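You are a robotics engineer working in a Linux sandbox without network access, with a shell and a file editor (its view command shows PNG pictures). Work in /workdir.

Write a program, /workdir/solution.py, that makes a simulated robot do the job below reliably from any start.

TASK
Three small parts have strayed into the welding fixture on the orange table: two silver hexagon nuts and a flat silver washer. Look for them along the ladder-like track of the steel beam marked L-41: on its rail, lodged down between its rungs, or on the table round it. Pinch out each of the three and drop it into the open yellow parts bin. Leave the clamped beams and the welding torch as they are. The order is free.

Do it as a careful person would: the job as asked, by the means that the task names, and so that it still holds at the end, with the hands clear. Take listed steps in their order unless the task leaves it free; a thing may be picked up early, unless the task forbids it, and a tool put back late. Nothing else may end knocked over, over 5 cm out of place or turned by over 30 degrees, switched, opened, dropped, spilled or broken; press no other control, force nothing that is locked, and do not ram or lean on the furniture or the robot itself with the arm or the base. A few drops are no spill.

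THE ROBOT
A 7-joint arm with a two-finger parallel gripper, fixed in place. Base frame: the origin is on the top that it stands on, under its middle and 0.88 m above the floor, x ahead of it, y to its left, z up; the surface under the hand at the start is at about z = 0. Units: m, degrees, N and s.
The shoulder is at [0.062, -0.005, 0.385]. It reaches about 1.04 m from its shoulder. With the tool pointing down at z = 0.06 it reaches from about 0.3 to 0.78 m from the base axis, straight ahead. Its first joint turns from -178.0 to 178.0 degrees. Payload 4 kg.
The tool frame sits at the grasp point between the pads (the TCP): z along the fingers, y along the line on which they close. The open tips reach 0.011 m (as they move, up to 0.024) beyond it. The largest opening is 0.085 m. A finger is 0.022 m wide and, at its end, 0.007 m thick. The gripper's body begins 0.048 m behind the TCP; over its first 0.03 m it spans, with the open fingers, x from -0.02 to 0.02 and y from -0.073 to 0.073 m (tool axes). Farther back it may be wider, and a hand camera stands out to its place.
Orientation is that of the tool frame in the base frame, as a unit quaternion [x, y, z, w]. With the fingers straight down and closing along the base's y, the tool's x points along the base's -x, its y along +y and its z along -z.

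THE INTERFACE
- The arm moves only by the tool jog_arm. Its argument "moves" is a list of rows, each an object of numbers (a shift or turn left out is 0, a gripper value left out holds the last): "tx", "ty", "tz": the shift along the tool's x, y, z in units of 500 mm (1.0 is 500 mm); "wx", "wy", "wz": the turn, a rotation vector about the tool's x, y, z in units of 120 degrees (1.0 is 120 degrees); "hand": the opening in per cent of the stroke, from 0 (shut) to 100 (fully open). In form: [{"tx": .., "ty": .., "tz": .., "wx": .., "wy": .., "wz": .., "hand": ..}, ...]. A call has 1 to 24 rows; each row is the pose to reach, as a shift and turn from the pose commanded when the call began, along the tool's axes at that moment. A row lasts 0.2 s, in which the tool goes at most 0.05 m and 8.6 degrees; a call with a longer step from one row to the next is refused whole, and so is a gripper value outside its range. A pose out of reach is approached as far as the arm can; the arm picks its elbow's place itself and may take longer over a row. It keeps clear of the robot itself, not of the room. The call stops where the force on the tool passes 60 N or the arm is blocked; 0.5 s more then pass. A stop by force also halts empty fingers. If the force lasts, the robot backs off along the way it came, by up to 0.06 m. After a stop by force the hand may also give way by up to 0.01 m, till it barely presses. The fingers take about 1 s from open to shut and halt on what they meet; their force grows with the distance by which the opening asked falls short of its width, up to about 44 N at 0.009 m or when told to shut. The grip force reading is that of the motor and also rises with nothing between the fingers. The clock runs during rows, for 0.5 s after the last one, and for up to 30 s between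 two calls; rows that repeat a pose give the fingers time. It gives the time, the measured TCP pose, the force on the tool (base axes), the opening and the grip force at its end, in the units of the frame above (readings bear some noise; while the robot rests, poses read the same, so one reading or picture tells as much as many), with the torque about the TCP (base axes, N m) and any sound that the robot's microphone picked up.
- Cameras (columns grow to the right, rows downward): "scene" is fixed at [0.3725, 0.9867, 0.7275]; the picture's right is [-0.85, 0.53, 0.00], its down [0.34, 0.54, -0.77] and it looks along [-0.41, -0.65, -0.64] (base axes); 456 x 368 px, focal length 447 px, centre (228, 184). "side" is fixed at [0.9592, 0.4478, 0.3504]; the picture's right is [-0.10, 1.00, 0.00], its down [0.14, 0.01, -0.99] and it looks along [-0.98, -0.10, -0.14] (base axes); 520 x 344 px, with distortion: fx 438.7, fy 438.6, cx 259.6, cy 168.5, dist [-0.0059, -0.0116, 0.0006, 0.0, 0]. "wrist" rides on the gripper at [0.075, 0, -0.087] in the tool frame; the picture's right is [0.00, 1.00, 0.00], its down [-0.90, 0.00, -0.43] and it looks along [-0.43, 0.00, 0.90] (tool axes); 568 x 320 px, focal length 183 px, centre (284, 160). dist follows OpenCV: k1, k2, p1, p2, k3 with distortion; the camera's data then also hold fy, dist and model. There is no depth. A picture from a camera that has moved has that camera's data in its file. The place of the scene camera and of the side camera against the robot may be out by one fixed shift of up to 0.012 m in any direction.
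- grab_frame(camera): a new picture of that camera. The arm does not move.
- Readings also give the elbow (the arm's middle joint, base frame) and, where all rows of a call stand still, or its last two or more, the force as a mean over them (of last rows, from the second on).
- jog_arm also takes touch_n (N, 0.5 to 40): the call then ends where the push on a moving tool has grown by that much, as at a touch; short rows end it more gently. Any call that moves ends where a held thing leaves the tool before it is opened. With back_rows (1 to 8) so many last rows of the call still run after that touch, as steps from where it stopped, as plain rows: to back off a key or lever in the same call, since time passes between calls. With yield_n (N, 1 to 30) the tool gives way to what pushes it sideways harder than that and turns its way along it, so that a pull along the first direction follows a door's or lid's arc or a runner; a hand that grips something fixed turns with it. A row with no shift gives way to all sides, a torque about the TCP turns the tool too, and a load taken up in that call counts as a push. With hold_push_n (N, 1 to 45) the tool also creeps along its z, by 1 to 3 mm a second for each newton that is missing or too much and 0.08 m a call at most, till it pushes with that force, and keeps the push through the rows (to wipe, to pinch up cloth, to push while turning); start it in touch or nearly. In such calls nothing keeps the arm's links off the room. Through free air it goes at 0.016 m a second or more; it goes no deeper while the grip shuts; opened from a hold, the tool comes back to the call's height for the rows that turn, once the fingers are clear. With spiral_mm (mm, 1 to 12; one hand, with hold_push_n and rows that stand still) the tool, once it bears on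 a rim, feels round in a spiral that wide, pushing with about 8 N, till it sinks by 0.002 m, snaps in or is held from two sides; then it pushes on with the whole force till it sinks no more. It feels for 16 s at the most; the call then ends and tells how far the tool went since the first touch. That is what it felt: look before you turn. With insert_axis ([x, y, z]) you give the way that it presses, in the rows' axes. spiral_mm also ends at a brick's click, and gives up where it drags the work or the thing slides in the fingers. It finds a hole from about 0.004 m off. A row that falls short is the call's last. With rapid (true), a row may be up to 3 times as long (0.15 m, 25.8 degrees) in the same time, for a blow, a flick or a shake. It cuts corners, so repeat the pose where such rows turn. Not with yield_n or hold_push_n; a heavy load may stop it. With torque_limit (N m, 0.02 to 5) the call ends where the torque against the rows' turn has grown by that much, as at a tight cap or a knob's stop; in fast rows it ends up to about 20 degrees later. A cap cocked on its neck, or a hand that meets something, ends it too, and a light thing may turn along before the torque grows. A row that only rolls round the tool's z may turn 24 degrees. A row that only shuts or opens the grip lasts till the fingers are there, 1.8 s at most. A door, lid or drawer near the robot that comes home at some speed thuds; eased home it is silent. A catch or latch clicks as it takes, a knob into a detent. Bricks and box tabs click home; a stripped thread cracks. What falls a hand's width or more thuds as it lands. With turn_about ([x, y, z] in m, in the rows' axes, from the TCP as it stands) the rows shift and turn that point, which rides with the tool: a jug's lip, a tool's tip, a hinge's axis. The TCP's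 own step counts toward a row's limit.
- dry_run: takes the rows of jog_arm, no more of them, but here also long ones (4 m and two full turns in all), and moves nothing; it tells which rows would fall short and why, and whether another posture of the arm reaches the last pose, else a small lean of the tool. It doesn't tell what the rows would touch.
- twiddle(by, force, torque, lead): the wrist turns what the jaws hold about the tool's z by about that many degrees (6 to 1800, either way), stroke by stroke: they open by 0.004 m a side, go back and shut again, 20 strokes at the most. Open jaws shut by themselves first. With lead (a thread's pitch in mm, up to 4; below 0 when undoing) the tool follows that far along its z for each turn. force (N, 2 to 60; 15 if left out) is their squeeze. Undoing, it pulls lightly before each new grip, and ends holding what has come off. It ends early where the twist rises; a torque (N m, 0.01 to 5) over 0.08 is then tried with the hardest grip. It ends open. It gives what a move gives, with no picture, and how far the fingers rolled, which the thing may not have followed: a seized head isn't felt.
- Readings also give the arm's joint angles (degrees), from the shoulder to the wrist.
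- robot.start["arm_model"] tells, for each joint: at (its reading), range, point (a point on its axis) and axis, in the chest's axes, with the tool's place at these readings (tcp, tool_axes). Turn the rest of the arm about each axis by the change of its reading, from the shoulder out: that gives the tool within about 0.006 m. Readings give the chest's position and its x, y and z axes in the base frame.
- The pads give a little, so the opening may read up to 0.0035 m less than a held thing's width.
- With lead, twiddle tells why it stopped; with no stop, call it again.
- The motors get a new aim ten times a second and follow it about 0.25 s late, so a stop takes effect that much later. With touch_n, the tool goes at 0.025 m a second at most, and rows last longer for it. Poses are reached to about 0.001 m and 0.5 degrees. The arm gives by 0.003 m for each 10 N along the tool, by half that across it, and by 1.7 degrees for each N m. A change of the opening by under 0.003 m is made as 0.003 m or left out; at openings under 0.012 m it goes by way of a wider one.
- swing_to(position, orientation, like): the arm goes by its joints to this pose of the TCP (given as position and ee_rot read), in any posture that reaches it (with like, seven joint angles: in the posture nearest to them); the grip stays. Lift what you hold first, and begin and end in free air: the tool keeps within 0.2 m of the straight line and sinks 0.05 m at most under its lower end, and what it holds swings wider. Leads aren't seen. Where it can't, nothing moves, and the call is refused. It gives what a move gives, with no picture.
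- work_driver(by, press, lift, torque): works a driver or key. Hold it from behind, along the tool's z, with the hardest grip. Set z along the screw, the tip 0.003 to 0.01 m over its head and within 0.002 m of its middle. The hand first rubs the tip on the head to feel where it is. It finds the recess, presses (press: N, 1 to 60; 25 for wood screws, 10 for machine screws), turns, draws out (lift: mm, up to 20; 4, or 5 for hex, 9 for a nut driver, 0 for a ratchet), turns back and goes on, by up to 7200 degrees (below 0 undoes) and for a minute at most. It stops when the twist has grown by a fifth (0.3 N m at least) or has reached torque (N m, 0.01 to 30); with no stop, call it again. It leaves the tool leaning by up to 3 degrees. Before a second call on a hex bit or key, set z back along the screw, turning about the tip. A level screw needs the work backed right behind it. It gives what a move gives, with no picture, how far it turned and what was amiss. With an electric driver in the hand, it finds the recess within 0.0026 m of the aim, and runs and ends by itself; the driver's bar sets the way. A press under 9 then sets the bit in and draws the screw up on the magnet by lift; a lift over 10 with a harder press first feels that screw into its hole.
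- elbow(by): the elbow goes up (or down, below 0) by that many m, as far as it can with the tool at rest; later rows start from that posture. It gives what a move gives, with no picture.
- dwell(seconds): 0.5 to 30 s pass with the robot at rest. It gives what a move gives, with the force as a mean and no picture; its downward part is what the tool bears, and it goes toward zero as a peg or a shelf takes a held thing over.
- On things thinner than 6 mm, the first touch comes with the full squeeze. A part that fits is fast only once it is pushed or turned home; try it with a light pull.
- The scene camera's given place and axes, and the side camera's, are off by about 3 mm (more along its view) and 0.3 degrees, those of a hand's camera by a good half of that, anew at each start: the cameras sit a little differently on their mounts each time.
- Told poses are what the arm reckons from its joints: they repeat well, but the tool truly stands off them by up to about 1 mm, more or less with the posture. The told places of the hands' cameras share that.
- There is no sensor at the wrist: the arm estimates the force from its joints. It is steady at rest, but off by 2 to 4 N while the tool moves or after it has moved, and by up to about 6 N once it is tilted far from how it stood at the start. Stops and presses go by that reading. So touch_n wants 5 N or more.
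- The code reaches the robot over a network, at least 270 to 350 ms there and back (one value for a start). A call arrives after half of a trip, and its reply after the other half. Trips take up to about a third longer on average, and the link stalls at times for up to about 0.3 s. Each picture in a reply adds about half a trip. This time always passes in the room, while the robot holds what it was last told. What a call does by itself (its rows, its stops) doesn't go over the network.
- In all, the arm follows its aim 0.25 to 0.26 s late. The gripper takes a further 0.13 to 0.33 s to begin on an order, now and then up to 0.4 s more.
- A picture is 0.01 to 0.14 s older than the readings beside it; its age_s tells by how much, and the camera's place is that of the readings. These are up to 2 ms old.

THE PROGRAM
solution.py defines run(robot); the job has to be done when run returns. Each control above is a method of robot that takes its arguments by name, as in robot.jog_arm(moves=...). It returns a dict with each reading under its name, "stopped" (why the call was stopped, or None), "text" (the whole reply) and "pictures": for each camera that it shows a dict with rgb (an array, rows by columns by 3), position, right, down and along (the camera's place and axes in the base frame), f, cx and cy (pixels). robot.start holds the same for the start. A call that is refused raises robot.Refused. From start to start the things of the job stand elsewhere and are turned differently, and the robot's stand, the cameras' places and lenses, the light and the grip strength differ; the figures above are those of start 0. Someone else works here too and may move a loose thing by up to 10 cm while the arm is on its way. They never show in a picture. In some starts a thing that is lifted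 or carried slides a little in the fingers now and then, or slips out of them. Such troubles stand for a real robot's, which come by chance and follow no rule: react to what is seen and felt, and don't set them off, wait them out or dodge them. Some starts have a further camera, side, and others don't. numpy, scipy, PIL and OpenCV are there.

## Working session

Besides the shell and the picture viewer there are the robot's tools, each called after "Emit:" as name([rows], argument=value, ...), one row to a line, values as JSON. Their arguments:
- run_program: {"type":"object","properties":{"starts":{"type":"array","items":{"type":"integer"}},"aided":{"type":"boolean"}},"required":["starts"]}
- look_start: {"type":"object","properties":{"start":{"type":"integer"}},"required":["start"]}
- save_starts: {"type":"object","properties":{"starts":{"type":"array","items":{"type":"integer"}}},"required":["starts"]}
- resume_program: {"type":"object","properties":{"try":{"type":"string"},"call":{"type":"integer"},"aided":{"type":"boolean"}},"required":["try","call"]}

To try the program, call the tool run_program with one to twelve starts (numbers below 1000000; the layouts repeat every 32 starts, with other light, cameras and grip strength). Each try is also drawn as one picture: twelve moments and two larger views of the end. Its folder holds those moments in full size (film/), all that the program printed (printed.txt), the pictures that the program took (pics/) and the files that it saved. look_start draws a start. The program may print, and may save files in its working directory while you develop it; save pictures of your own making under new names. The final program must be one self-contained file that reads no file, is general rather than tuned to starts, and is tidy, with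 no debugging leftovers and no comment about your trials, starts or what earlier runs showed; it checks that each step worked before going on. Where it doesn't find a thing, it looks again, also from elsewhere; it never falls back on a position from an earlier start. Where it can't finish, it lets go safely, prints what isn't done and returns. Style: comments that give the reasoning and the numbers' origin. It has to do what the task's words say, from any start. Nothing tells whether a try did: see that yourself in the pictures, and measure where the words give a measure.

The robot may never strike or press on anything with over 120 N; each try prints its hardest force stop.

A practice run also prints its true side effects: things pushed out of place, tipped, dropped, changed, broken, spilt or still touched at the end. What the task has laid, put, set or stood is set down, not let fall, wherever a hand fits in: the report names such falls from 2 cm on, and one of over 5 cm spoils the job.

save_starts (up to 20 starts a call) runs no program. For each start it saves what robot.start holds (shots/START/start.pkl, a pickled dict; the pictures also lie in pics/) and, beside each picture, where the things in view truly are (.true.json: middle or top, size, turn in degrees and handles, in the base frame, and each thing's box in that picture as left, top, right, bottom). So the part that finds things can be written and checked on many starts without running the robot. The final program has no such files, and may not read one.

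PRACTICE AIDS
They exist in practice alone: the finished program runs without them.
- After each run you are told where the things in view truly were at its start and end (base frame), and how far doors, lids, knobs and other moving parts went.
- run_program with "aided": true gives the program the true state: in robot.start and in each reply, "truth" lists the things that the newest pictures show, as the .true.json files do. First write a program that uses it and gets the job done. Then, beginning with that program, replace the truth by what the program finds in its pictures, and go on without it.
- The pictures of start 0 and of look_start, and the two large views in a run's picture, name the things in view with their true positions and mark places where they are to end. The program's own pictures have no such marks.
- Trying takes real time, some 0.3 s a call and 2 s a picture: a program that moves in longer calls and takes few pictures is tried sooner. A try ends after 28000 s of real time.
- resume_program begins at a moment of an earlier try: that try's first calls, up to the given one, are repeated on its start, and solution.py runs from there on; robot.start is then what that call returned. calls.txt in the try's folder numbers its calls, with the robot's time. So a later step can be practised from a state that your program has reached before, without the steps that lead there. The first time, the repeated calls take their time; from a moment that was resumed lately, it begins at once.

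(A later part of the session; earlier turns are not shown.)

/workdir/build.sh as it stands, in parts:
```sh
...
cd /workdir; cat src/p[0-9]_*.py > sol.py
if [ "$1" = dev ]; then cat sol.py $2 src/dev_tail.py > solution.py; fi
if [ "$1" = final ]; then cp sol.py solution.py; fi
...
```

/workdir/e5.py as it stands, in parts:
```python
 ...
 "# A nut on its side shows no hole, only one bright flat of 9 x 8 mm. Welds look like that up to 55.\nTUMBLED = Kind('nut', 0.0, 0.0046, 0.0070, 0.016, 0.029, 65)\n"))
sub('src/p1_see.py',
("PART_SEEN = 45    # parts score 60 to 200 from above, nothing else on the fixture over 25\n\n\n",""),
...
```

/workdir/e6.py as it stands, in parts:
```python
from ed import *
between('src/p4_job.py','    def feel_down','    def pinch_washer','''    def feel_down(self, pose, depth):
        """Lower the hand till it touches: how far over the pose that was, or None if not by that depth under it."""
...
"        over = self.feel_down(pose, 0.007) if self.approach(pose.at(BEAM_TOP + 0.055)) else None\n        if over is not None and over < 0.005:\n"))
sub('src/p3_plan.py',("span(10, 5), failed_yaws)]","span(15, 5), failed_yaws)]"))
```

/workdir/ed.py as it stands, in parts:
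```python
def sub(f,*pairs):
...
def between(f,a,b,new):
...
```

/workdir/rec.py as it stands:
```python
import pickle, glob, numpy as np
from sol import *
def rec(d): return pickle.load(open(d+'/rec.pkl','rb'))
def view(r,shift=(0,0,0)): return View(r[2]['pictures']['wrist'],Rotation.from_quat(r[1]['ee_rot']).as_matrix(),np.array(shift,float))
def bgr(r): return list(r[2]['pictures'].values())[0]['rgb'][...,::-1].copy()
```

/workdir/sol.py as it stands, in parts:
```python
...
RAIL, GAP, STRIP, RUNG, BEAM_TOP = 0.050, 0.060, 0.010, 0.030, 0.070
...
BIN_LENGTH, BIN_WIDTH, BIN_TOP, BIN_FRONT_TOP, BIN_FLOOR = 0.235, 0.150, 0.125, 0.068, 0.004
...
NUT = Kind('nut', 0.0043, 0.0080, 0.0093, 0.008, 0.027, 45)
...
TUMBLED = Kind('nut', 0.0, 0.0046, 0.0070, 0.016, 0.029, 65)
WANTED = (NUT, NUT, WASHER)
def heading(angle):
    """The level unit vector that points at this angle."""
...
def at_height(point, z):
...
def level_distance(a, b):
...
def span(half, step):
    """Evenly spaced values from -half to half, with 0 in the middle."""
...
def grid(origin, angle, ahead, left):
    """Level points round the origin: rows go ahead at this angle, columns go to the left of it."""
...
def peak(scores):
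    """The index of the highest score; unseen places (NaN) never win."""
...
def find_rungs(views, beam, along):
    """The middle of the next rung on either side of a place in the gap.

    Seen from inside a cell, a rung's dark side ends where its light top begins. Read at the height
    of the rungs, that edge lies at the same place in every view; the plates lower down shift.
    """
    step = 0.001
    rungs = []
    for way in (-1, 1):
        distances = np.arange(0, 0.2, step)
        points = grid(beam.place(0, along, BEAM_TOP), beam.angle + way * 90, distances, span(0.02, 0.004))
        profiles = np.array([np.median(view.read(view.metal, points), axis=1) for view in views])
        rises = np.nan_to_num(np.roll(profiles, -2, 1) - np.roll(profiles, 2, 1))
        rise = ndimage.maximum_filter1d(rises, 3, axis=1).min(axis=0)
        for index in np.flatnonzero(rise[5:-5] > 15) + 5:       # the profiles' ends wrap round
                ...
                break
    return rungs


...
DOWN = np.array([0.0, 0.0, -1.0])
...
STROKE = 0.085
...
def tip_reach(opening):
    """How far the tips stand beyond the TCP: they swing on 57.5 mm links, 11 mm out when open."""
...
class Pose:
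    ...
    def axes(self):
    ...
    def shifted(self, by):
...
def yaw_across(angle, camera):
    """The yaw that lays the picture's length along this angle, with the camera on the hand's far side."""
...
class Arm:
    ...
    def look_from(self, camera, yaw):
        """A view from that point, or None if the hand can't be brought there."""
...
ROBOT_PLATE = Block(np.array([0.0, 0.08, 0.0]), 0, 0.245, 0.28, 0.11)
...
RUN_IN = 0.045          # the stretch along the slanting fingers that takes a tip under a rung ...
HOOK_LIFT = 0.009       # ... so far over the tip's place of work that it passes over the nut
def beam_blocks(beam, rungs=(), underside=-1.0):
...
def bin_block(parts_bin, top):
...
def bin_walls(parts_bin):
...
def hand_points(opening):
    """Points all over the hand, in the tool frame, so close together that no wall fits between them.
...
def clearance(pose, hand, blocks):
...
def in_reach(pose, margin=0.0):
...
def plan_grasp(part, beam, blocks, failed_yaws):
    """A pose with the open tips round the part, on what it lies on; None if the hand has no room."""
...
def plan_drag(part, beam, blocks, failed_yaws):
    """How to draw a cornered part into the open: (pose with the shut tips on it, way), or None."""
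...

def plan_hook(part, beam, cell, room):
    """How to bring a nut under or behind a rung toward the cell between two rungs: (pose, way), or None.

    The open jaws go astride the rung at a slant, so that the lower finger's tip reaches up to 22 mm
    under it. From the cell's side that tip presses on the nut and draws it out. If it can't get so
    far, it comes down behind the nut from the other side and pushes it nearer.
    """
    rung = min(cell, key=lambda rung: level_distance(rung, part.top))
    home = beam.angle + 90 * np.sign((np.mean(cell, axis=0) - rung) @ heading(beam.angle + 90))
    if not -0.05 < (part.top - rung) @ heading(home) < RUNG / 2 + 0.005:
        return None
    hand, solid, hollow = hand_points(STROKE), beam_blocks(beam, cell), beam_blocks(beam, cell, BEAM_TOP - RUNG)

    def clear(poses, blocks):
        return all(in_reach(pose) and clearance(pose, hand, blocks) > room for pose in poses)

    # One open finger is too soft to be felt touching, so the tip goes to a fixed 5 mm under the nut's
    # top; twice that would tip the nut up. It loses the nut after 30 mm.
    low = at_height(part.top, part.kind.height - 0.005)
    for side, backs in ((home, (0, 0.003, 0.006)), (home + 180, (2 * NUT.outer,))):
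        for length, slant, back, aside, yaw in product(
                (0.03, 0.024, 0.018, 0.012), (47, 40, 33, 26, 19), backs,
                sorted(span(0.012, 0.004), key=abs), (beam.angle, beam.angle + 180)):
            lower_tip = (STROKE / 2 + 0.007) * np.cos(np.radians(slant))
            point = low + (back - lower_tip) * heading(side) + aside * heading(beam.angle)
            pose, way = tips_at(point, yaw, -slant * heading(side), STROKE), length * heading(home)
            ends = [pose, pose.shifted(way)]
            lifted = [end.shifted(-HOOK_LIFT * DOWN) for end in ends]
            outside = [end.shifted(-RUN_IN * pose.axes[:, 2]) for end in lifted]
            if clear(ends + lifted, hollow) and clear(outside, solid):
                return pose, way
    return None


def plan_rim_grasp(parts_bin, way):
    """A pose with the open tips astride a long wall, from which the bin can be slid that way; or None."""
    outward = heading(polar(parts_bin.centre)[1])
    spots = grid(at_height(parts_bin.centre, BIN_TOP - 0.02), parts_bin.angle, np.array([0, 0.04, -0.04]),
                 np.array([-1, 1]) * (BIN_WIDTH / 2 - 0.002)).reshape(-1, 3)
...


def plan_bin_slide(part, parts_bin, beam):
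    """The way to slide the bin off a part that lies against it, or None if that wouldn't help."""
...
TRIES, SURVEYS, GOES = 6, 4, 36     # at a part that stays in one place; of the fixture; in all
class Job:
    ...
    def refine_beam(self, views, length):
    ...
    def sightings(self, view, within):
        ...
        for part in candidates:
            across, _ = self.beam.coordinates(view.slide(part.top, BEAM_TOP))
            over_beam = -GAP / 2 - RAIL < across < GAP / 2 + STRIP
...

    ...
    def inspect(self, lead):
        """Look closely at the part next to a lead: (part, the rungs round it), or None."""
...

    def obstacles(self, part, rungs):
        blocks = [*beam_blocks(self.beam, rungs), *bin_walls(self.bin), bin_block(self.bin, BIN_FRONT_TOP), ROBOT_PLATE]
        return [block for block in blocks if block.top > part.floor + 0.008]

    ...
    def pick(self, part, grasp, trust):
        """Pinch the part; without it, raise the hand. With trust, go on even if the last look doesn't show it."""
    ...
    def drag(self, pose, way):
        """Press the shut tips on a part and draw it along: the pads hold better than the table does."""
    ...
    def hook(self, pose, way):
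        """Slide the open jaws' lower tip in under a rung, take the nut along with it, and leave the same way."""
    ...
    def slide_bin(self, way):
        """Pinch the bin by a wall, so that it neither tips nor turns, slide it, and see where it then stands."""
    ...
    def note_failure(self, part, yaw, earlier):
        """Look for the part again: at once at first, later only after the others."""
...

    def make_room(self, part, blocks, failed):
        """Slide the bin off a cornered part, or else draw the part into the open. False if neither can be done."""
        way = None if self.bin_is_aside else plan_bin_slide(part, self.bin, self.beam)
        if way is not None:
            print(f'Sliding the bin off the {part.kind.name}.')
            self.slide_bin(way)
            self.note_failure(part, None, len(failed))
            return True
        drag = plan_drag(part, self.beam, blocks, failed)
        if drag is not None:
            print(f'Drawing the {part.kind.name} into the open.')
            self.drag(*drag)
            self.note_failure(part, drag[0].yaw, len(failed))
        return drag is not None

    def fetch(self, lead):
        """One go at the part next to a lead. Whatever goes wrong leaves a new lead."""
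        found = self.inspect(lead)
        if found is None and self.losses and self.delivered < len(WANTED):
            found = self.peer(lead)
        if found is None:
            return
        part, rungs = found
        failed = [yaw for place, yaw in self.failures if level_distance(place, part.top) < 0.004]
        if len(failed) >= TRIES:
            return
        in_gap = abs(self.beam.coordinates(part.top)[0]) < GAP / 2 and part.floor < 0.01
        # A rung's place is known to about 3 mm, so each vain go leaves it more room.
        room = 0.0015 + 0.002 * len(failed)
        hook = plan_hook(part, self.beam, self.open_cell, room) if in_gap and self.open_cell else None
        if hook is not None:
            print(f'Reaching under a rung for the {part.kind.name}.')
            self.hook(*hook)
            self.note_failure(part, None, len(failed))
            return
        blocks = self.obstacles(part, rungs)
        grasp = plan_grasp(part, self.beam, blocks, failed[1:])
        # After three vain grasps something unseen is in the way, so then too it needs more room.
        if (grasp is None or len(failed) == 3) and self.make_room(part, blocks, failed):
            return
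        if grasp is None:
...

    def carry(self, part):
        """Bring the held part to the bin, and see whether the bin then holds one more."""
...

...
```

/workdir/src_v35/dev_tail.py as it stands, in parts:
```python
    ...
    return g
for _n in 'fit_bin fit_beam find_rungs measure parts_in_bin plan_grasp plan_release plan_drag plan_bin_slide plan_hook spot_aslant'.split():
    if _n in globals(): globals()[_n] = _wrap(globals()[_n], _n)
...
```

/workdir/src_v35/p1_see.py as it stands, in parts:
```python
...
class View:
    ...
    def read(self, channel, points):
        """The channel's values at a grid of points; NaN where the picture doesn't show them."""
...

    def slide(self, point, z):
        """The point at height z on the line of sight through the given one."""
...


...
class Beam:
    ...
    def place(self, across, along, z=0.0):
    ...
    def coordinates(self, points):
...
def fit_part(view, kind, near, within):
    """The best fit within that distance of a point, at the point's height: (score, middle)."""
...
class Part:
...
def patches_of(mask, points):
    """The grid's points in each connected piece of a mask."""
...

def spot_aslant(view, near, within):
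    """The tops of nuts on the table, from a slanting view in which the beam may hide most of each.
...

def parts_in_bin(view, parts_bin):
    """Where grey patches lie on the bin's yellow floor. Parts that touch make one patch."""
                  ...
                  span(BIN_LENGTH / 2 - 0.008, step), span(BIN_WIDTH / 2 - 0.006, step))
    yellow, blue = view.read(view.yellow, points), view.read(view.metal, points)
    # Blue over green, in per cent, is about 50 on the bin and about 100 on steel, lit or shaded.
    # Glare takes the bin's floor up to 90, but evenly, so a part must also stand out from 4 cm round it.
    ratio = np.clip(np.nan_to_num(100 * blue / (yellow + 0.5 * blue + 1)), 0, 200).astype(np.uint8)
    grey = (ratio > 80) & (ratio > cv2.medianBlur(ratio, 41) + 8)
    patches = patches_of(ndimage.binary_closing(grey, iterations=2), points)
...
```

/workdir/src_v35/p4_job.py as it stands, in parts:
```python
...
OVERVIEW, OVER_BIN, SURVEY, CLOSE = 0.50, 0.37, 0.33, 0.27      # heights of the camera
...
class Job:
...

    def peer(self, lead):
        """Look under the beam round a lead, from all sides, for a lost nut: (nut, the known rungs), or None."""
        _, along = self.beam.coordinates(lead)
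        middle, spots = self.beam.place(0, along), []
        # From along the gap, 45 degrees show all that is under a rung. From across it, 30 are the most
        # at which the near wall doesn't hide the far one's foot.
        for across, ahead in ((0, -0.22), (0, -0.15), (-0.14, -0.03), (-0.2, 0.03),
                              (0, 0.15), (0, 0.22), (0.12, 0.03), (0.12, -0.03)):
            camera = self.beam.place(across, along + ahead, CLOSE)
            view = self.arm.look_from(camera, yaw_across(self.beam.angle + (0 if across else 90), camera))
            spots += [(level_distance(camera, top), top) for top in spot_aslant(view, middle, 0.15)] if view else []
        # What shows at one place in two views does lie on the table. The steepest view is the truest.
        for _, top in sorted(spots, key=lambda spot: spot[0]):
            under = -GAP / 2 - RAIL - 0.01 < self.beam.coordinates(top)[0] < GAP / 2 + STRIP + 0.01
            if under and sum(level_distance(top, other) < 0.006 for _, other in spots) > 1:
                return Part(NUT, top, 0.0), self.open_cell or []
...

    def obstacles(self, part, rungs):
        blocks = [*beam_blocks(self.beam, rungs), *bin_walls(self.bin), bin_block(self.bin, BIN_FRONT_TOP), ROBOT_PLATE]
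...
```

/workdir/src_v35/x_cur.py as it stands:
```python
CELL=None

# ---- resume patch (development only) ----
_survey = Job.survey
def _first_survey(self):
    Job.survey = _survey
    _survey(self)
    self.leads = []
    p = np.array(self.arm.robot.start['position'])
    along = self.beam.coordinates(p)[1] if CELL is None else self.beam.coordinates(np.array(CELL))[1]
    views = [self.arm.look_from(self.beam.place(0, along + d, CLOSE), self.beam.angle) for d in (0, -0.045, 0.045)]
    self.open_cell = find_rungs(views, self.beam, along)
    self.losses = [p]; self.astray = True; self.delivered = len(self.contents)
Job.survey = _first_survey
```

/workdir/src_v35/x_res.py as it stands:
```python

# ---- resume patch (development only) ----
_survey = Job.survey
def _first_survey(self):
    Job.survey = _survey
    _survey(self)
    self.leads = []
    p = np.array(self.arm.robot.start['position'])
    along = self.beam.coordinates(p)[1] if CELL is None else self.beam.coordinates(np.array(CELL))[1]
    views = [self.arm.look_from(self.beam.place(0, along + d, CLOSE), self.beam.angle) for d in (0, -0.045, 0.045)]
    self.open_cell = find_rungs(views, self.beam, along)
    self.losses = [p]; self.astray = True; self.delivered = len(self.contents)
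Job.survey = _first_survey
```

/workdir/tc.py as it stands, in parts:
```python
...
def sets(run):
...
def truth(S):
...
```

```bash
cd /workdir && cat > /tmp/e.py <<'EOF'
from ed import *
sub('src/p1_see.py',('''    def slide(self, point, z):''','''    def greyness(self, points):
        """Blue over green, in per cent: under 45 on the table, 50 on the bin, 100 on steel, lit or shaded."""
        blue = self.read(self.metal, points)
        return 100 * blue / (self.read(self.yellow, points) + 0.5 * blue + 1)

    def slide(self, point, z):'''),
('''    yellow, blue = view.read(view.yellow, points), view.read(view.metal, points)
    # Blue over green, in per cent, is about 50 on the bin and about 100 on steel, lit or shaded.
    # Glare takes the bin's floor up to 90, but evenly, so a part must also stand out from 4 cm round it.
    ratio = np.clip(np.nan_to_num(100 * blue / (yellow + 0.5 * blue + 1)), 0, 200).astype(np.uint8)
''','''    # Glare takes the bin's floor up to 90, but evenly, so a part must also stand out from 4 cm round it.
    ratio = np.clip(np.nan_to_num(view.greyness(points)), 0, 200).astype(np.uint8)
'''))
between('src/p1_see.py','def spot_aslant','def parts_in_bin','''def spot_in_gap(views, beam, along):
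    """Nuts on the table in the gap or under the strip, from slanting views in which the beam hides much.

    A place is empty if any view shows the table through it. That leaves the nuts, the far larger
    plates, and slivers that no view reaches.
    """
    points = grid(beam.place(STRIP, along, NUT.height / 2), beam.angle, span(GAP / 2 + STRIP, 0.001), span(0.15, 0.001))
    empty = np.any([view.greyness(points) < 52 for view in views], axis=0)
    found = []
    for patch in patches_of(ndimage.binary_opening(~empty, np.ones((5, 5))), points):
        middle = patch.mean(axis=0)
        if len(patch) > 60 and np.linalg.norm(patch - middle, axis=1).max() < 0.017:
            kind = NUT if len(patch) > 190 else TUMBLED     # they cover 220 and 140 mm2
            found.append(Part(kind, at_height(middle, kind.height), float(len(patch))))
    return found


''')
between('src/p4_job.py','    def peer(','    def obstacles','''    def peer(self, lead):
        """Look under the rungs round a lead, from all sides, for a lost nut. The nut, or None."""
        _, along = self.beam.coordinates(lead)
        # From along the gap, 45 degrees show all that is under a rung. From across it, 30 are the most
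        # at which the near wall doesn't hide the far one's foot.
        views = []
        for across, ahead in ((0, -0.22), (0, -0.15), (-0.14, -0.03), (-0.2, 0.03),
                              (0, 0.15), (0, 0.22), (0.12, 0.03), (0.12, -0.03)):
            camera = self.beam.place(across, along + ahead, CLOSE)
            views.append(self.arm.look_from(camera, yaw_across(self.beam.angle + (0 if across else 90), camera)))
        views = [view for view in views if view]
        found = spot_in_gap(views, self.beam, along) if views else []
        return min(found, key=lambda part: level_distance(part.top, lead), default=None)

''')
sub('src/dev_tail.py',('spot_aslant','spot_in_gap'))
EOF
PYTHONPATH=. python3 /tmp/e.py; ./build.sh; cat > /tmp/t.py <<'EOF'
import sys; sys.path.insert(0,'/workdir')
from tc import *
SH={'030_start75':(0,0,0),'032_start54':(-0.0026,0.0028,0),'033_start10':(-0.0023,-0.0017,0),'036_start79':(0,0,0),'037_start83':(0,0,0),'031_start54':(-0.0026,0.0028,0),'027_start75':(0,0,0)}
for run in SH:
  for k,S in enumerate(sets(run)):
    if len(S)<8: continue
    t,tilt=truth(S)
    V=[view(r,SH[run]) for r in S]
    B=run.endswith('10')
    beam=Beam(np.array([0,-0.242,0]) if B else np.array([0.242,0,0]),270 if B else 0,1)
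    along=beam.coordinates((V[0].origin+V[5].origin)/2)[1]
    F=spot_in_gap(V,beam,along)
    print(run,k,tilt,[(np.round(1000*(p.top-t)[:2],1).tolist() if t is not None else p.top.round(3).tolist(),p.score, round(max(fit_part(v,NUT,at_height(p.top,0.008),0.004)[0] for v in V))) for p in F])
EOF
python3 /tmp/t.py
```

```text
030_start75 0 0 [([-0.1, -0.3], 305.0, 201)]
030_start75 1 0 [([0.8, -0.3], 290.0, 178)]
032_start54 0 180 []
032_start54 1 180 [([-0.9, 0.7], 210.0, 189)]
032_start54 2 180 [([0.2, 0.6], 205.0, 192)]
032_start54 3 180 [([0.4, -0.0], 199.0, 172)]
032_start54 4 180 [([0.8, -1.3], 168.0, 187)]
032_start54 5 180 [([0.1, -0.7], 201.0, 187)]
032_start54 6 180 [([4.8, -0.4], 80.0, 187)]
032_start54 7 180 [([-4.5, -0.3], 85.0, 201), ([5.2, 0.1], 92.0, 188)]
032_start54 8 180 [([-0.9, 2.9], 163.0, 179)]
032_start54 9 180 [([0.0, 1.1], 259.0, 151)]
033_start10 0 0 [([0.1, -0.6], 265.0, 126)]
033_start10 1 0 [([-0.8, -0.5], 298.0, 124)]
033_start10 2 0 [([-1.0, -0.7], 288.0, 120)]
033_start10 3 0 [([153.0, 48.0], 135.0, 0), ([-0.6, 0.6], 242.0, 117)]
033_start10 4 0 [([-1.1, -0.5], 298.0, 111)]
033_start10 5 0 [([-0.4, -0.5], 298.0, 109)]
036_start79 0 90 []
036_start79 1 90 []
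036_start79 2 90 []
036_start79 3 90 []
036_start79 4 90 []
037_start83 0 180 [([1.2, 4.3], 170.0, 140)]
037_start83 1 180 [([2.1, 4.0], 130.0, 136)]
037_start83 2 180 [([1.1, 2.9], 192.0, 126)]
037_start83 3 180 [([2.1, 4.8], 143.0, 135)]
037_start83 4 180 [([1.4, 3.1], 169.0, 141)]
037_start83 5 180 [([1.1, 3.9], 200.0, 135)]
037_start83 6 180 [([1.2, 4.2], 199.0, 140)]
037_start83 7 180 [([2.0, 3.9], 149.0, 149)]
031_start54 0 180 [([-3.1, 4.3], 83.0, 66)]
031_start54 1 180 [([-2.7, 5.1], 73.0, 103)]
031_start54 2 180 []
031_start54 3 180 []
027_start75 0 0 [([0.4, -0.3], 288.0, 191)]
027_start75 1 0 [([0.3, -2.7], 254.0, 188)]
027_start75 2 0 [([0.6, -0.8], 309.0, 167)]
027_start75 3 0 [([0.5, -0.5], 291.0, 180)]
027_start75 4 0 [([0.2, -0.3], 311.0, 167)]
```

```bash
cd /workdir && cat > /tmp/t.py <<'EOF'
import sys; sys.path.insert(0,'/workdir')
from tc import *
SH={'030_start75':(0,0,0),'032_start54':(-0.0026,0.0028,0),'033_start10':(-0.0023,-0.0017,0),'036_start79':(0,0,0),'037_start83':(0,0,0),'031_start54':(-0.0026,0.0028,0),'027_start75':(0,0,0)}
def spot(views,beam,along,z):
    points = grid(beam.place(0, along, z), beam.angle, span(GAP / 2 + 0.03, 0.001), span(0.15, 0.001))
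    grey = np.nan_to_num(np.fmin.reduce([view.greyness(points) for view in views]), nan=100).clip(0,90)
    r=np.hypot(*np.meshgrid(span(0.015,0.001),span(0.015,0.001)))
    disc=ndimage.convolve(grey,(r<0.0075)/np.sum(r<0.0075))
    around=ndimage.percentile_filter(grey,70,footprint=r.round(3)==0.014)
    s=disc-around
    ac=beam.coordinates(points)[0]
    s[(ac<-GAP/2)|(ac>GAP/2+STRIP)]=-99
    out=[]
    for _ in range(2):
        i=peak(s); near=np.linalg.norm(points-points[i],axis=-1)
        w=np.maximum(s-0.6*s[i],0)*(near<0.008)
        out.append((np.tensordot(w,points,2)/max(w.sum(),1e-9),s[i])); s[near<0.02]=-99
    return out
for run in SH:
  for k,S in enumerate(sets(run)):
    if len(S)<8 or k>3: continue
    t,tilt=truth(S)
    V=[view(r,SH[run]) for r in S]
    B=run.endswith('10')
    beam=Beam(np.array([0,-0.242,0]) if B else np.array([0.242,0,0]),270 if B else 0,1)
    along=beam.coordinates((V[0].origin+V[5].origin)/2)[1]
    o=''
    for z in (0.004,0.007,0.009):
        F=spot(V,beam,along,z)
        o+=' | %s %d %d'%(np.round(1000*(F[0][0]-t)[:2],1).tolist(),F[0][1],F[1][1])
    print(run,k,tilt,o,'ring',round(max(fit_part(v,NUT,at_height(F[0][0],0.008),0.004)[0] for v in V)))
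EOF
python3 /tmp/t.py
```

```text
030_start75 0 0  | [-0.2, 0.3] 60 12 | [-0.2, 0.5] 59 10 | [-0.4, 0.4] 56 11 ring 198
030_start75 1 0  | [1.1, -0.7] 60 13 | [0.8, -0.1] 59 12 | [0.3, -0.0] 54 16 ring 178
032_start54 0 180  | [30.6, -242.6] 46 38 | [30.5, -242.9] 50 43 | [30.2, -243.0] 46 43 ring 0
032_start54 1 180  | [-0.9, 1.2] 54 12 | [-1.0, 0.0] 53 12 | [-0.9, -1.1] 51 14 ring 189
032_start54 2 180  | [-0.1, 1.3] 56 13 | [-0.3, 0.6] 54 12 | [-0.4, 0.9] 51 17 ring 190
032_start54 3 180  | [-0.2, 1.1] 57 14 | [-0.4, 0.4] 55 14 | [-0.5, 0.1] 51 17 ring 176
033_start10 0 0  | [0.2, -1.0] 52 13 | [-0.2, -1.1] 50 14 | [-0.6, -1.0] 51 26 ring 125
033_start10 1 0  | [-0.8, -1.0] 55 11 | [-1.0, -1.3] 55 16 | [-1.3, -1.1] 54 10 ring 126
033_start10 2 0  | [-1.1, -0.9] 52 8 | [-1.2, -1.0] 52 17 | [-1.5, -1.1] 52 9 ring 122
033_start10 3 0  | [-0.9, -0.8] 53 11 | [-0.9, -1.1] 53 10 | [-1.2, -1.1] 54 8 ring 115
036_start79 0 90  | [0.5, 0.9] 22 14 | [0.3, 0.9] 29 14 | [0.4, 1.5] 30 18 ring 0
036_start79 1 90  | [-0.2, 0.6] 31 15 | [-0.0, 0.6] 36 13 | [0.2, 1.0] 36 18 ring 0
036_start79 2 90  | [1.3, 0.3] 24 13 | [1.0, 0.6] 29 14 | [0.7, 1.3] 30 18 ring 0
036_start79 3 90  | [0.3, 0.2] 32 14 | [0.4, 0.3] 35 15 | [0.5, 0.5] 36 19 ring 0
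037_start83 0 180  | [0.3, 1.7] 42 12 | [0.6, 1.4] 43 21 | [1.5, -0.1] 39 19 ring 139
037_start83 1 180  | [0.2, 1.8] 46 16 | [1.0, 0.7] 45 23 | [2.0, -0.9] 38 21 ring 136
037_start83 2 180  | [-0.1, 1.9] 49 16 | [0.2, 1.9] 47 19 | [1.4, 0.7] 46 17 ring 124
037_start83 3 180  | [0.7, 2.0] 47 15 | [0.9, 1.8] 43 25 | [1.4, 0.7] 42 20 ring 134
031_start54 0 180  | [30.9, -243.9] 52 36 | [30.7, -244.0] 51 42 | [30.4, -244.0] 45 42 ring 0
031_start54 1 180  | [30.8, -244.0] 50 30 | [30.8, -244.0] 50 37 | [30.5, -244.1] 45 42 ring 0
031_start54 2 180  | [30.6, -243.7] 50 37 | [30.6, -243.9] 51 41 | [30.3, -244.0] 47 43 ring 0
031_start54 3 180  | [30.7, -243.6] 49 30 | [30.8, -243.7] 48 39 | [30.4, -243.8] 44 43 ring 0
027_start75 0 0  | [0.4, -0.0] 61 11 | [0.3, 0.3] 61 7 | [0.1, 0.2] 58 9 ring 193
027_start75 1 0  | [0.7, -1.5] 61 12 | [0.3, -2.0] 57 12 | [0.1, -1.7] 51 16 ring 188
027_start75 2 0  | [0.9, -1.0] 58 14 | [0.5, -0.9] 58 13 | [0.0, -1.0] 55 13 ring 168
027_start75 3 0  | [0.9, -1.3] 59 15 | [0.6, -0.9] 59 13 | [0.2, -0.8] 54 14 ring 180
```

```bash
cd /workdir && cat > /tmp/e.py <<'EOF'
from ed import *
between('src/p1_see.py','def spot_in_gap','def parts_in_bin','''def spot_in_gap(views, beam, along):
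    """Nuts on the table in the gap or under the strip, from slanting views in which the beam hides much.

    A place is empty if any view shows the table through it, so its least greyness counts. A nut then
    stands out from most of a circle round it by 30 to 60, and the ends of plates by about 20.
    """
    across, ahead = span(GAP, 0.001), span(0.15, 0.001)
    points = grid(beam.place(0, along, NUT.height - 0.001), beam.angle, across, ahead)
    grey = np.nan_to_num(np.fmin.reduce([view.greyness(points) for view in views]), nan=90).clip(0, 90)
    radius = np.hypot(*np.mgrid[-14:15, -14:15]).round()        # in mm, as the grid is
    disc = (radius <= 7) / np.sum(radius <= 7)
    scores = ndimage.convolve(grey, disc) - ndimage.percentile_filter(grey, 70, footprint=radius == 14)
    searched = np.outer((across > -GAP / 2) & (across < GAP / 2 + STRIP), abs(ahead) < 0.13)
    found = []
    for patch in patches_of(searched & (scores > 24), points):
        middle = at_height(patch.mean(axis=0), NUT.height)
        # One that lies flat shows its ring from some side.
        kind = NUT if max(fit_part(view, NUT, middle, 0.004)[0] for view in views) > NUT.contrast else TUMBLED
        found.append(Part(kind, at_height(middle, kind.height), len(patch)))
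    return found


''')
between('src/p3_plan.py','def plan_hook','def plan_rim_grasp','''def plan_hook(part, beam, cell, room):
    """How to bring a nut at a rung toward the cell between two rungs: (pose, way), or None.

    The open jaws go astride the rung at a slant, so that the lower finger's tip reaches up to 22 mm
    under it. From the cell's side that tip presses on the nut and draws it out. If it can't get so
    far, it comes down behind the nut from the other side and pushes it nearer.
    """
    rung = min(cell, key=lambda rung: level_distance(rung, part.top))
    along = heading(beam.angle + 90)
    home = along * np.sign((np.mean(cell, axis=0) - rung) @ along)
    if abs((part.top - rung) @ home) > 0.05 or abs(beam.coordinates(part.top)[0]) > GAP / 2 or part.floor > 0.01:
        return None
    hand, solid, hollow = hand_points(STROKE), beam_blocks(beam, cell), beam_blocks(beam, cell, BEAM_TOP - RUNG)

    def clear(poses, blocks):
        return all(in_reach(pose) and clearance(pose, hand, blocks) > room for pose in poses)

    # One open finger is too soft to be felt touching, so the tip goes to a fixed 5 mm under the nut's
    # top; twice that would tip the nut up. It may stop some millimetres short of the nut's middle.
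    aims = [(0.15 * short ** 2, at_height(part.top + short / 1000 * home, part.kind.height - 0.005), home)
            for short in (0, 3, 6)]
    aims.append((5, at_height(part.top - 2 * NUT.outer * home, 0.003), -home))
    # It loses the nut after 30 mm. A tilt takes the tip to the foot of the rail or the strip.
    options = [(cost + 0.2 * (30 - length) + 0.03 * (47 - slant) + 0.3 * abs(tilt) + 0.04 * aside ** 2,
                Pose(point, yaw, tilt * heading(beam.angle) - slant * side), aside / 1000, length / 1000 * home)
               for (cost, point, side), length, slant, tilt, aside, yaw in product(
                   aims, (30, 21, 12), (47, 40, 33, 26, 19), span(10, 5), span(12, 4), (beam.angle, beam.angle + 180))]
    for _, aimed, aside, way in sorted(options, key=lambda option: option[0]):
        x, y, z = aimed.axes.T
        pose = aimed.shifted(aside * x + np.copysign(STROKE / 2 + 0.007, y[2]) * y - tip_reach(STROKE) * z)
        ends = [pose, pose.shifted(way)]
        lifted = [end.shifted(-HOOK_LIFT * DOWN) for end in ends]
        if clear(lifted + ends, hollow) and clear([end.shifted(-RUN_IN * z) for end in lifted], solid):
            return pose, way
    return None


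''')
sub('src/p4_job.py',('''        found = spot_in_gap(views, self.beam, along) if views else []
        return min(found, key=lambda part: level_distance(part.top, lead), default=None)
''','''        found = spot_in_gap(views, self.beam, along) if views else []
        found = [part for part in found if len(self.failures_at(part)) < TRIES]
        return (max(found, key=lambda part: part.score), []) if found else None
'''),
('''for a lost nut. The nut, or None."""''','''for a lost nut: (nut, no new rungs), or None."""'''),
('''    def obstacles(self, part, rungs):
        blocks = [*beam_blocks(self.beam, rungs), *bin_walls(self.bin), bin_block(self.bin, BIN_FRONT_TOP), ROBOT_PLATE]
''','''    def failures_at(self, part):
        return [yaw for place, yaw in self.failures if level_distance(place, part.top) < 0.004]

    def obstacles(self, part, rungs):
        if self.open_cell:
            # Plates stand close behind that cell's rungs, which leaves the hand no room there either.
            first, second = self.open_cell
            outward = RUNG * (first - second) / level_distance(first, second)
            rungs = [*rungs, first, first + outward, second, second - outward]
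        blocks = [*beam_blocks(self.beam, rungs), *bin_walls(self.bin), bin_block(self.bin, BIN_FRONT_TOP), ROBOT_PLATE]
'''),
('''        rungs = []
        if abs(self.beam.coordinates(part.top)[0]) < GAP / 2 and part.floor < BEAM_TOP - 0.01:
            self.refine_beam(views, 0.3)
            rungs = find_rungs(views, self.beam, self.beam.coordinates(part.top)[1])
        return part, rungs
''','''        across, along = self.beam.coordinates(part.top)
        if abs(across) < GAP / 2 and len(used) < 3 and self.losses:
            return None     # a rung half hides it, which may give a false height; peering is surer
        if abs(across) < GAP / 2 and part.floor < BEAM_TOP - 0.01:
            self.refine_beam(views, 0.3)
            return part, find_rungs(views, self.beam, self.beam.coordinates(part.top)[1])
        return part, []
'''.replace('across, along = ','across, _ = ')))
between('src/p4_job.py','    def make_room','    def carry','''    def make_room(self, part, blocks, failed):
        """Slide the bin off a cornered part, or else draw the part into the open. False if neither can be done."""
        yaw = None
        if not self.bin_is_aside and (way := plan_bin_slide(part, self.bin, self.beam)) is not None:
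            print(f'Sliding the bin off the {part.kind.name}.')
            self.slide_bin(way)
        elif drag := plan_drag(part, self.beam, blocks, failed):
            print(f'Drawing the {part.kind.name} into the open.')
            self.drag(*drag)
            yaw = drag[0].yaw
        # A rung's place is known to about 3 mm, so each vain go leaves it more room.
        elif self.open_cell and (hook := plan_hook(part, self.beam, self.open_cell, 0.0015 + 0.001 * len(failed))):
            print(f'Reaching under a rung for the {part.kind.name}.')
            self.hook(*hook)
        else:
            return False
        self.note_failure(part, yaw, len(failed))
        return True

    def fetch(self, lead):
        """One go at the part next to a lead. Whatever goes wrong leaves a new lead."""
        found = self.inspect(lead)
        if found is None and self.losses and self.delivered < len(WANTED):
            found = self.peer(lead)
        if found is None:
            return
        part, rungs = found
        failed = self.failures_at(part)
        if len(failed) >= TRIES:
            return
        blocks = self.obstacles(part, rungs)
        grasp = plan_grasp(part, self.beam, blocks, failed[1:])
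        # After three vain grasps something unseen is in the way, so then too it needs more room.
        if (grasp is None or len(failed) == 3) and self.make_room(part, blocks, failed):
            return
        if grasp is None:
            print(f'The hand has no room at the {part.kind.name}.')
        elif self.pick(part, grasp, trust=bool(failed)):
            if len(rungs) == 2 and part.floor < 0.01:
                self.open_cell = self.open_cell or rungs
            self.carry(part)
        else:
            self.note_failure(part, grasp.yaw, len(failed))

''')
EOF
PYTHONPATH=. python3 /tmp/e.py; (echo "CELL=(0.235,0.40,0)"; cat src/x_res.py) > src/x_cur.py; ./build.sh dev src/x_cur.py; awk 'length>120' sol.py
cat > /tmp/t.py <<'EOF'
import sys,time; sys.path.insert(0,'/workdir')
from sol import *
y0=0.4
beam=Beam(np.array([0.242,y0,0]),0.0,1)
cell=[np.array([0.242,y0-0.1,0]),np.array([0.242,y0+0.071,0])]
for kind in (NUT,TUMBLED):
 for x in (0.214,0.22,0.242,0.268):
  for r,sg in ((cell[1],1),(cell[0],-1)):
    s='';t=time.time()
    for d in np.arange(-0.02,0.041,0.005):
        part=Part(kind,np.array([x,r[1]+sg*d,kind.height]),0)
        h=plan_hook(part,beam,cell,0.0015)
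        s+=' %d:'%round(d*1000)+('-' if h is None else '%d,%d/%d'%(round(sg*h[0].lean[1]),round(h[0].lean[0]),round(1000*np.linalg.norm(h[1]))))
    print(kind.height,x,sg,s,'%.0fs'%(time.time()-t))
EOF
python3 /tmp/t.py
```

```text
0.008 0.214 1  -20:47,-10/21 -15:40,-10/30 -10:47,-10/30 -5:47,-10/30 0:47,-10/30 5:47,-10/30 10:- 15:-33,-10/12 20:-33,-10/21 25:-33,-10/21 30:-26,-10/21 35:- 40:- 12s
0.008 0.214 -1  -20:47,-10/21 -15:40,-10/30 -10:47,-10/30 -5:47,-10/30 0:47,-10/30 5:47,-10/30 10:- 15:-33,-10/12 20:-33,-10/21 25:-33,-10/21 30:-26,-10/21 35:- 40:- 11s
0.008 0.22 1  -20:26,-5/30 -15:47,-5/30 -10:47,-5/30 -5:47,-5/30 0:47,-5/30 5:47,-5/30 10:47,-5/30 15:-33,-5/21 20:-33,-5/30 25:-33,-5/30 30:-33,-5/30 35:-19,-5/21 40:- 6s
0.008 0.22 -1  -20:26,-5/30 -15:47,-5/30 -10:47,-5/30 -5:47,-5/30 0:47,-5/30 5:47,-5/30 10:47,-5/30 15:-26,-5/12 20:-26,-5/21 25:-33,-10/21 30:-33,-10/30 35:-19,-5/21 40:- 7s
0.008 0.242 1  -20:33,0/30 -15:47,0/30 -10:47,0/30 -5:47,0/30 0:47,0/30 5:47,0/30 10:47,0/30 15:-40,5/30 20:-33,0/30 25:-33,0/30 30:-33,0/30 35:-19,0/30 40:-19,0/30 2s
0.008 0.242 -1  -20:33,0/30 -15:47,0/30 -10:47,0/30 -5:47,0/30 0:47,0/30 5:47,0/30 10:47,0/30 15:-40,-10/30 20:-40,-10/30 25:-40,-10/30 30:-26,-5/30 35:-19,0/30 40:-19,0/30 3s
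0.008 0.268 1  -20:26,5/30 -15:47,5/30 -10:47,5/30 -5:47,5/30 0:47,5/30 5:47,5/30 10:-40,5/21 15:-40,5/30 20:-33,5/30 25:-33,5/30 30:-33,5/30 35:-19,5/21 40:- 9s
0.008 0.268 -1  -20:26,5/30 -15:47,5/30 -10:47,5/30 -5:47,5/30 0:47,5/30 5:47,5/30 10:- 15:- 20:-19,5/12 25:-19,5/12 30:- 35:- 40:- 10s
0.016 0.214 1  -20:33,-5/30 -15:33,-5/30 -10:47,-10/30 -5:47,-10/30 0:47,-10/30 5:- 10:- 15:-33,-10/12 20:-33,-10/21 25:-33,-10/21 30:-26,-10/21 35:- 40:- 12s
0.016 0.214 -1  -20:33,-5/30 -15:33,-5/30 -10:47,-10/30 -5:47,-10/30 0:47,-10/30 5:- 10:- 15:-33,-10/12 20:-33,-10/21 25:-33,-10/21 30:-26,-10/21 35:- 40:- 11s
0.016 0.22 1  -20:33,0/30 -15:33,0/30 -10:47,-5/30 -5:47,-5/30 0:47,-5/30 5:-40,-5/21 10:-33,-5/12 15:-33,-5/21 20:-33,-5/30 25:-33,-5/30 30:-33,-5/30 35:-19,-5/21 40:- 7s
0.016 0.22 -1  -20:33,0/30 -15:33,0/30 -10:47,-5/30 -5:47,-5/30 0:47,-5/30 5:-40,-10/12 10:-26,-5/12 15:-26,-5/12 20:-26,-5/21 25:-33,-10/21 30:-33,-10/30 35:-19,-5/21 40:- 8s
0.016 0.242 1  -20:47,0/30 -15:47,0/30 -10:47,0/30 -5:47,0/30 0:47,0/30 5:-40,0/21 10:-40,0/21 15:-40,5/30 20:-33,0/30 25:-33,0/30 30:-33,0/30 35:-19,0/30 40:-19,0/30 2s
0.016 0.242 -1  -20:47,0/30 -15:47,0/30 -10:47,0/30 -5:47,0/30 0:47,0/30 5:-26,0/12 10:-40,-10/21 15:-40,-10/30 20:-40,-10/30 25:-40,-10/30 30:-26,-5/30 35:-19,0/30 40:-19,0/30 4s
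0.016 0.268 1  -20:33,0/30 -15:33,0/30 -10:47,5/30 -5:47,5/30 0:47,5/30 5:-40,5/21 10:-40,5/21 15:-40,5/30 20:-33,5/30 25:-33,5/30 30:-33,5/30 35:-19,5/21 40:- 10s
0.016 0.268 -1  -20:33,0/30 -15:33,0/30 -10:47,5/30 -5:47,5/30 0:47,5/30 5:- 10:- 15:- 20:-19,5/12 25:-19,5/12 30:- 35:- 40:- 11s
```

Emit:
resume_program(try="035_start79", call=85, aided=true)

```text
start 79: the program ran to its end; ended at 895 s after 311 calls; force stops 0; side effects: none; picture: runs/038_start79/film.png
truly, at the start (base frame, m): nut middle [0.235, 0.4, 0.004], turned -90.0 degrees; parts bin middle [0.031, 0.637, 0.063], turned 173.0 degrees; nut middle [0.202, 0.565, 0.074], turned -90.0 degrees; washer middle [0.192, 0.265, 0.071], turned -90.0 degrees; steel beam workpiece middle [0.221, 0.415, 0.045], turned -90.0 degrees; side pusher pad middle [0.307, 0.165, 0.05], slid to 0.001 (shut -0.022, open 0.003); side pusher pad middle [0.307, 0.625, 0.05], slid to 0.001 (shut -0.022, open 0.003); steel beam workpiece middle [0.571, 0.415, 0.045], turned -90.0 degrees
truly, at the end (base frame, m): nut middle [0.221, 0.471, 0.008], turned -67.0 degrees; parts bin middle [0.031, 0.637, 0.063], turned 173.0 degrees; nut middle [-0.013, 0.686, 0.008], turned -115.0 degrees; washer middle [0.031, 0.637, 0.005], turned -97.0 degrees; steel beam workpiece middle [0.221, 0.415, 0.045], turned -90.0 degrees; side pusher pad middle [0.307, 0.165, 0.05], slid to 0.001 (shut -0.022, open 0.003); steel beam workpiece middle [0.571, 0.415, 0.045], turned -90.0 degrees; side pusher pad middle [0.307, 0.625, 0.05], slid to 0.001 (shut -0.022, open 0.003); side pusher pad middle [0.657, 0.165, 0.05], slid to 0.001 (shut -0.022, open 0.003); welding torch middle [0.369, -0.013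, 0.016], turned -50.0 degrees
truly, parts that move: side pusher pad slides from -22 (shut) to 3 (open) mm: 1 at the start, 1 to 1 on the way, 1 at the end; toggle clamp arm turns from -3 (shut) to 78 (open) degrees: -0.1 at the start, -0.1 to -0.1 on the way, -0.1 at the end; clamp piston rod slides from -4 (shut) to 50 (open) mm: -0.1 at the start, -0.1 to -0.1 on the way, -0.1 at the end; welding torch trigger slides from 0 (shut) to 4 (open) mm: -0 at the start, -0 to -0 on the way, -0 at the end; toggle clamp arm turns from -3 (shut) to 78 (open) degrees: -0.1 at the start, -0.1 to -0.1 on the way, -0.1 at the end; toggle clamp arm turns from -3 (shut) to 78 (open) degrees: -0.1 at the start, -0.1 to -0.1 on the way, -0.1 at the end; side pusher valve lever turns from -50 (shut) to 50 (open) degrees: 50 at the start, 50 to 50 on the way, 50 at the end
Reaching under a rung for the nut.
Reaching under a rung for the nut.
Reaching under a rung for the nut.
The hand has no room at the nut.
The hand has no room at the nut.
The hand has no room at the nut.
The hand has no room at the nut.
Reaching under a rung for the nut.
The hand has no room at the nut.
The hand has no room at the nut.
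The hand has no room at the nut.
Not done: only 2 of the three parts are known to be in the bin.
```

Emit:
resume_program(try="035_start83", call=92, aided=true)

```text
start 83: the program ran to its end; ended at 821 s after 336 calls; force stops 0; side effects: none; picture: runs/039_start83/film.png
truly, at the start (base frame, m): nut middle [0.235, 0.4, 0.004], turned -90.0 degrees; parts bin middle [0.004, 0.55, 0.063], turned -66.0 degrees; nut middle [0.202, 0.565, 0.074], turned -90.0 degrees; washer middle [0.192, 0.265, 0.071], turned -90.0 degrees; steel beam workpiece middle [0.222, 0.415, 0.045], turned -90.0 degrees
truly, at the end (base frame, m): 
truly, parts that move: side pusher pad slides from -22 (shut) to 3 (open) mm: 1 at the start, 1 to 1 on the way, 1 at the end; toggle clamp arm turns from -3 (shut) to 78 (open) degrees: -0.1 at the start, -0.1 to -0.1 on the way, -0.1 at the end; clamp piston rod slides from -4 (shut) to 50 (open) mm: -0.1 at the start, -0.1 to -0.1 on the way, -0.1 at the end; side pusher valve lever turns from -50 (shut) to 50 (open) degrees: 50 at the start, 50 to 50 on the way, 50 at the end; welding torch trigger slides from 0 (shut) to 4 (open) mm: -0 at the start, -0 to -0 on the way, -0 at the end
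Reaching under a rung for the nut.
Reaching under a rung for the nut.
Reaching under a rung for the nut.
Reaching under a rung for the nut.
Not done: only 2 of the three parts are known to be in the bin.
```

```bash
cd /workdir && python3 hk.py 038_start79 | head -40; echo; python3 hk.py 039_start83 | head -40
```

```text
   true [('-0.013, 0.686, 0.008', '180')]
   true [('0.22, 0.479, 0.008', '90'), ('-0.013, 0.686, 0.008', '180')]
   true [('-0.013, 0.686, 0.008', '180')]
   true [('0.22, 0.479, 0.008', '90'), ('-0.013, 0.686, 0.008', '180')]
   true [('-0.013, 0.686, 0.008', '180')]
   true [('0.22, 0.479, 0.008', '90'), ('-0.013, 0.686, 0.008', '180')]
   true [('-0.013, 0.686, 0.008', '180')]
   true [('0.22, 0.479, 0.008', '90'), ('-0.013, 0.686, 0.008', '180')]
   true [('-0.013, 0.686, 0.008', '180')]
   true [('0.22, 0.479, 0.008', '90'), ('-0.013, 0.686, 0.008', '180')]
   true [('-0.013, 0.686, 0.008', '180')]
peer [{nut [0.2205 0.4793 0.016] 41} []] 20.8s
plan_bin_slide None 0.0s
plan_drag None 15.5s
plan_hook [{[0.2287 0.4622 0.0382] 180.0 [-10.0 -33.0 -0.0]} [-0.0 -0.012 -0.0]] 0.9s
   true [('0.22, 0.471, 0.008', '90'), ('-0.013, 0.686, 0.008', '180')]
   true [('-0.013, 0.686, 0.008', '180')]
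   true [('0.22, 0.471, 0.008', '90'), ('-0.013, 0.686, 0.008', '180')]
   true [('-0.013, 0.686, 0.008', '180')]
peer [{nut [0.2208 0.4706 0.016] 30} []] 16.1s
plan_bin_slide None 0.0s
plan_drag None 15.4s
plan_hook [{[0.2298 0.4906 0.0538] 180.0 [-10.0 47.0 0.0]} [-0.0 -0.03 -0.0]] 0.5s
   true [('0.22, 0.471, 0.008', '90'), ('-0.013, 0.686, 0.008', '180')]
   true [('-0.013, 0.686, 0.008', '180')]
   true [('0.22, 0.471, 0.008', '90'), ('-0.013, 0.686, 0.008', '180')]
   true [('-0.013, 0.686, 0.008', '180')]
peer [{nut [0.2213 0.4716 0.016] 14} []] 16.7s
plan_bin_slide None 0.0s
plan_drag None 14.4s
plan_hook [{[0.2333 0.4913 0.0547] 180.0 [0.0 47.0 0.0]} [-0.0 -0.03 -0.0]] 0.7s
   true [('0.22, 0.471, 0.008', '90'), ('-0.013, 0.686, 0.008', '180')]
   true [('-0.013, 0.686, 0.008', '180')]
   true [('0.22, 0.471, 0.008', '90'), ('-0.013, 0.686, 0.008', '180')]
   true [('-0.013, 0.686, 0.008', '180')]
peer [{nut [0.2198 0.472 0.016] 5} []] 15.7s
plan_bin_slide None 0.0s
plan_drag None 15.0s
plan_hook None 1.1s
   true [('0.22, 0.471, 0.008', '90'), ('-0.013, 0.686, 0.008', '180')]

   true [('0.216, 0.462, 0.004', '180')]
measure [{nut [0.2182 0.4505 0.0438] 113.951} [-0.0 0.0] [. .]] 0.1s
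peer [{nut [0.2163 0.4629 0.008] 26} []] 20.2s
plan_bin_slide None 0.0s
plan_drag None 15.6s
plan_hook [{[0.2292 0.4892 0.0451] 180.0 [-10.0 47.0 0.0]} [-0.0 -0.03 -0.0]] 0.2s
peer [{nut [0.2142 0.4594 0.016] 2} []] 15.9s
plan_bin_slide None 0.0s
plan_drag None 16.1s
plan_hook [{[0.2245 0.4905 0.0505] 180.0 [-5.0 40.0 0.0]} [-0.0 -0.03 -0.0]] 0.1s
peer [{nut [0.2162 0.4624 0.016] 1} []] 16.1s
plan_bin_slide None 0.0s
plan_drag None 16.4s
plan_hook [{[0.2291 0.4887 0.0531] 180.0 [-10.0 47.0 0.0]} [-0.0 -0.03 -0.0]] 0.2s
peer None 15.1s
measure [{nut [0.2153 0.4532 0.0315] 94.643} [0.0001 0.0001] [. .]] 0.1s
peer [{nut [0.2161 0.4597 0.016] 11} []] 18.5s
plan_bin_slide None 0.0s
plan_drag None 15.7s
plan_hook [{[0.2305 0.4858 0.0537] 180.0 [-5.0 47.0 0.0]} [-0.0 -0.03 -0.0]] 0.4s
measure [{nut [0.2154 0.4556 0.0181] 106.2388} [-0.0 -0.0] [. .]] 0.1s
peer None 17.4s
measure [{nut [0.215 0.4564 0.0151] 118.0925} [0.0 0.0] [. .]] 0.1s
peer None 19.3s
measure [{nut [0.2155 0.4548 0.0231] 101.5084} [0.0001 0.0001] [. .]] 0.1s
peer None 19.0s
measure [{nut [0.2151 0.4549 0.0222] 112.0595} [0.0 0.0] [. .]] 0.1s
peer None 19.9s
measure [{nut [0.215 0.4548 0.0228] 98.3845} [-0.0001 -0.0001] [. .]] 0.1s
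peer None 17.9s
```

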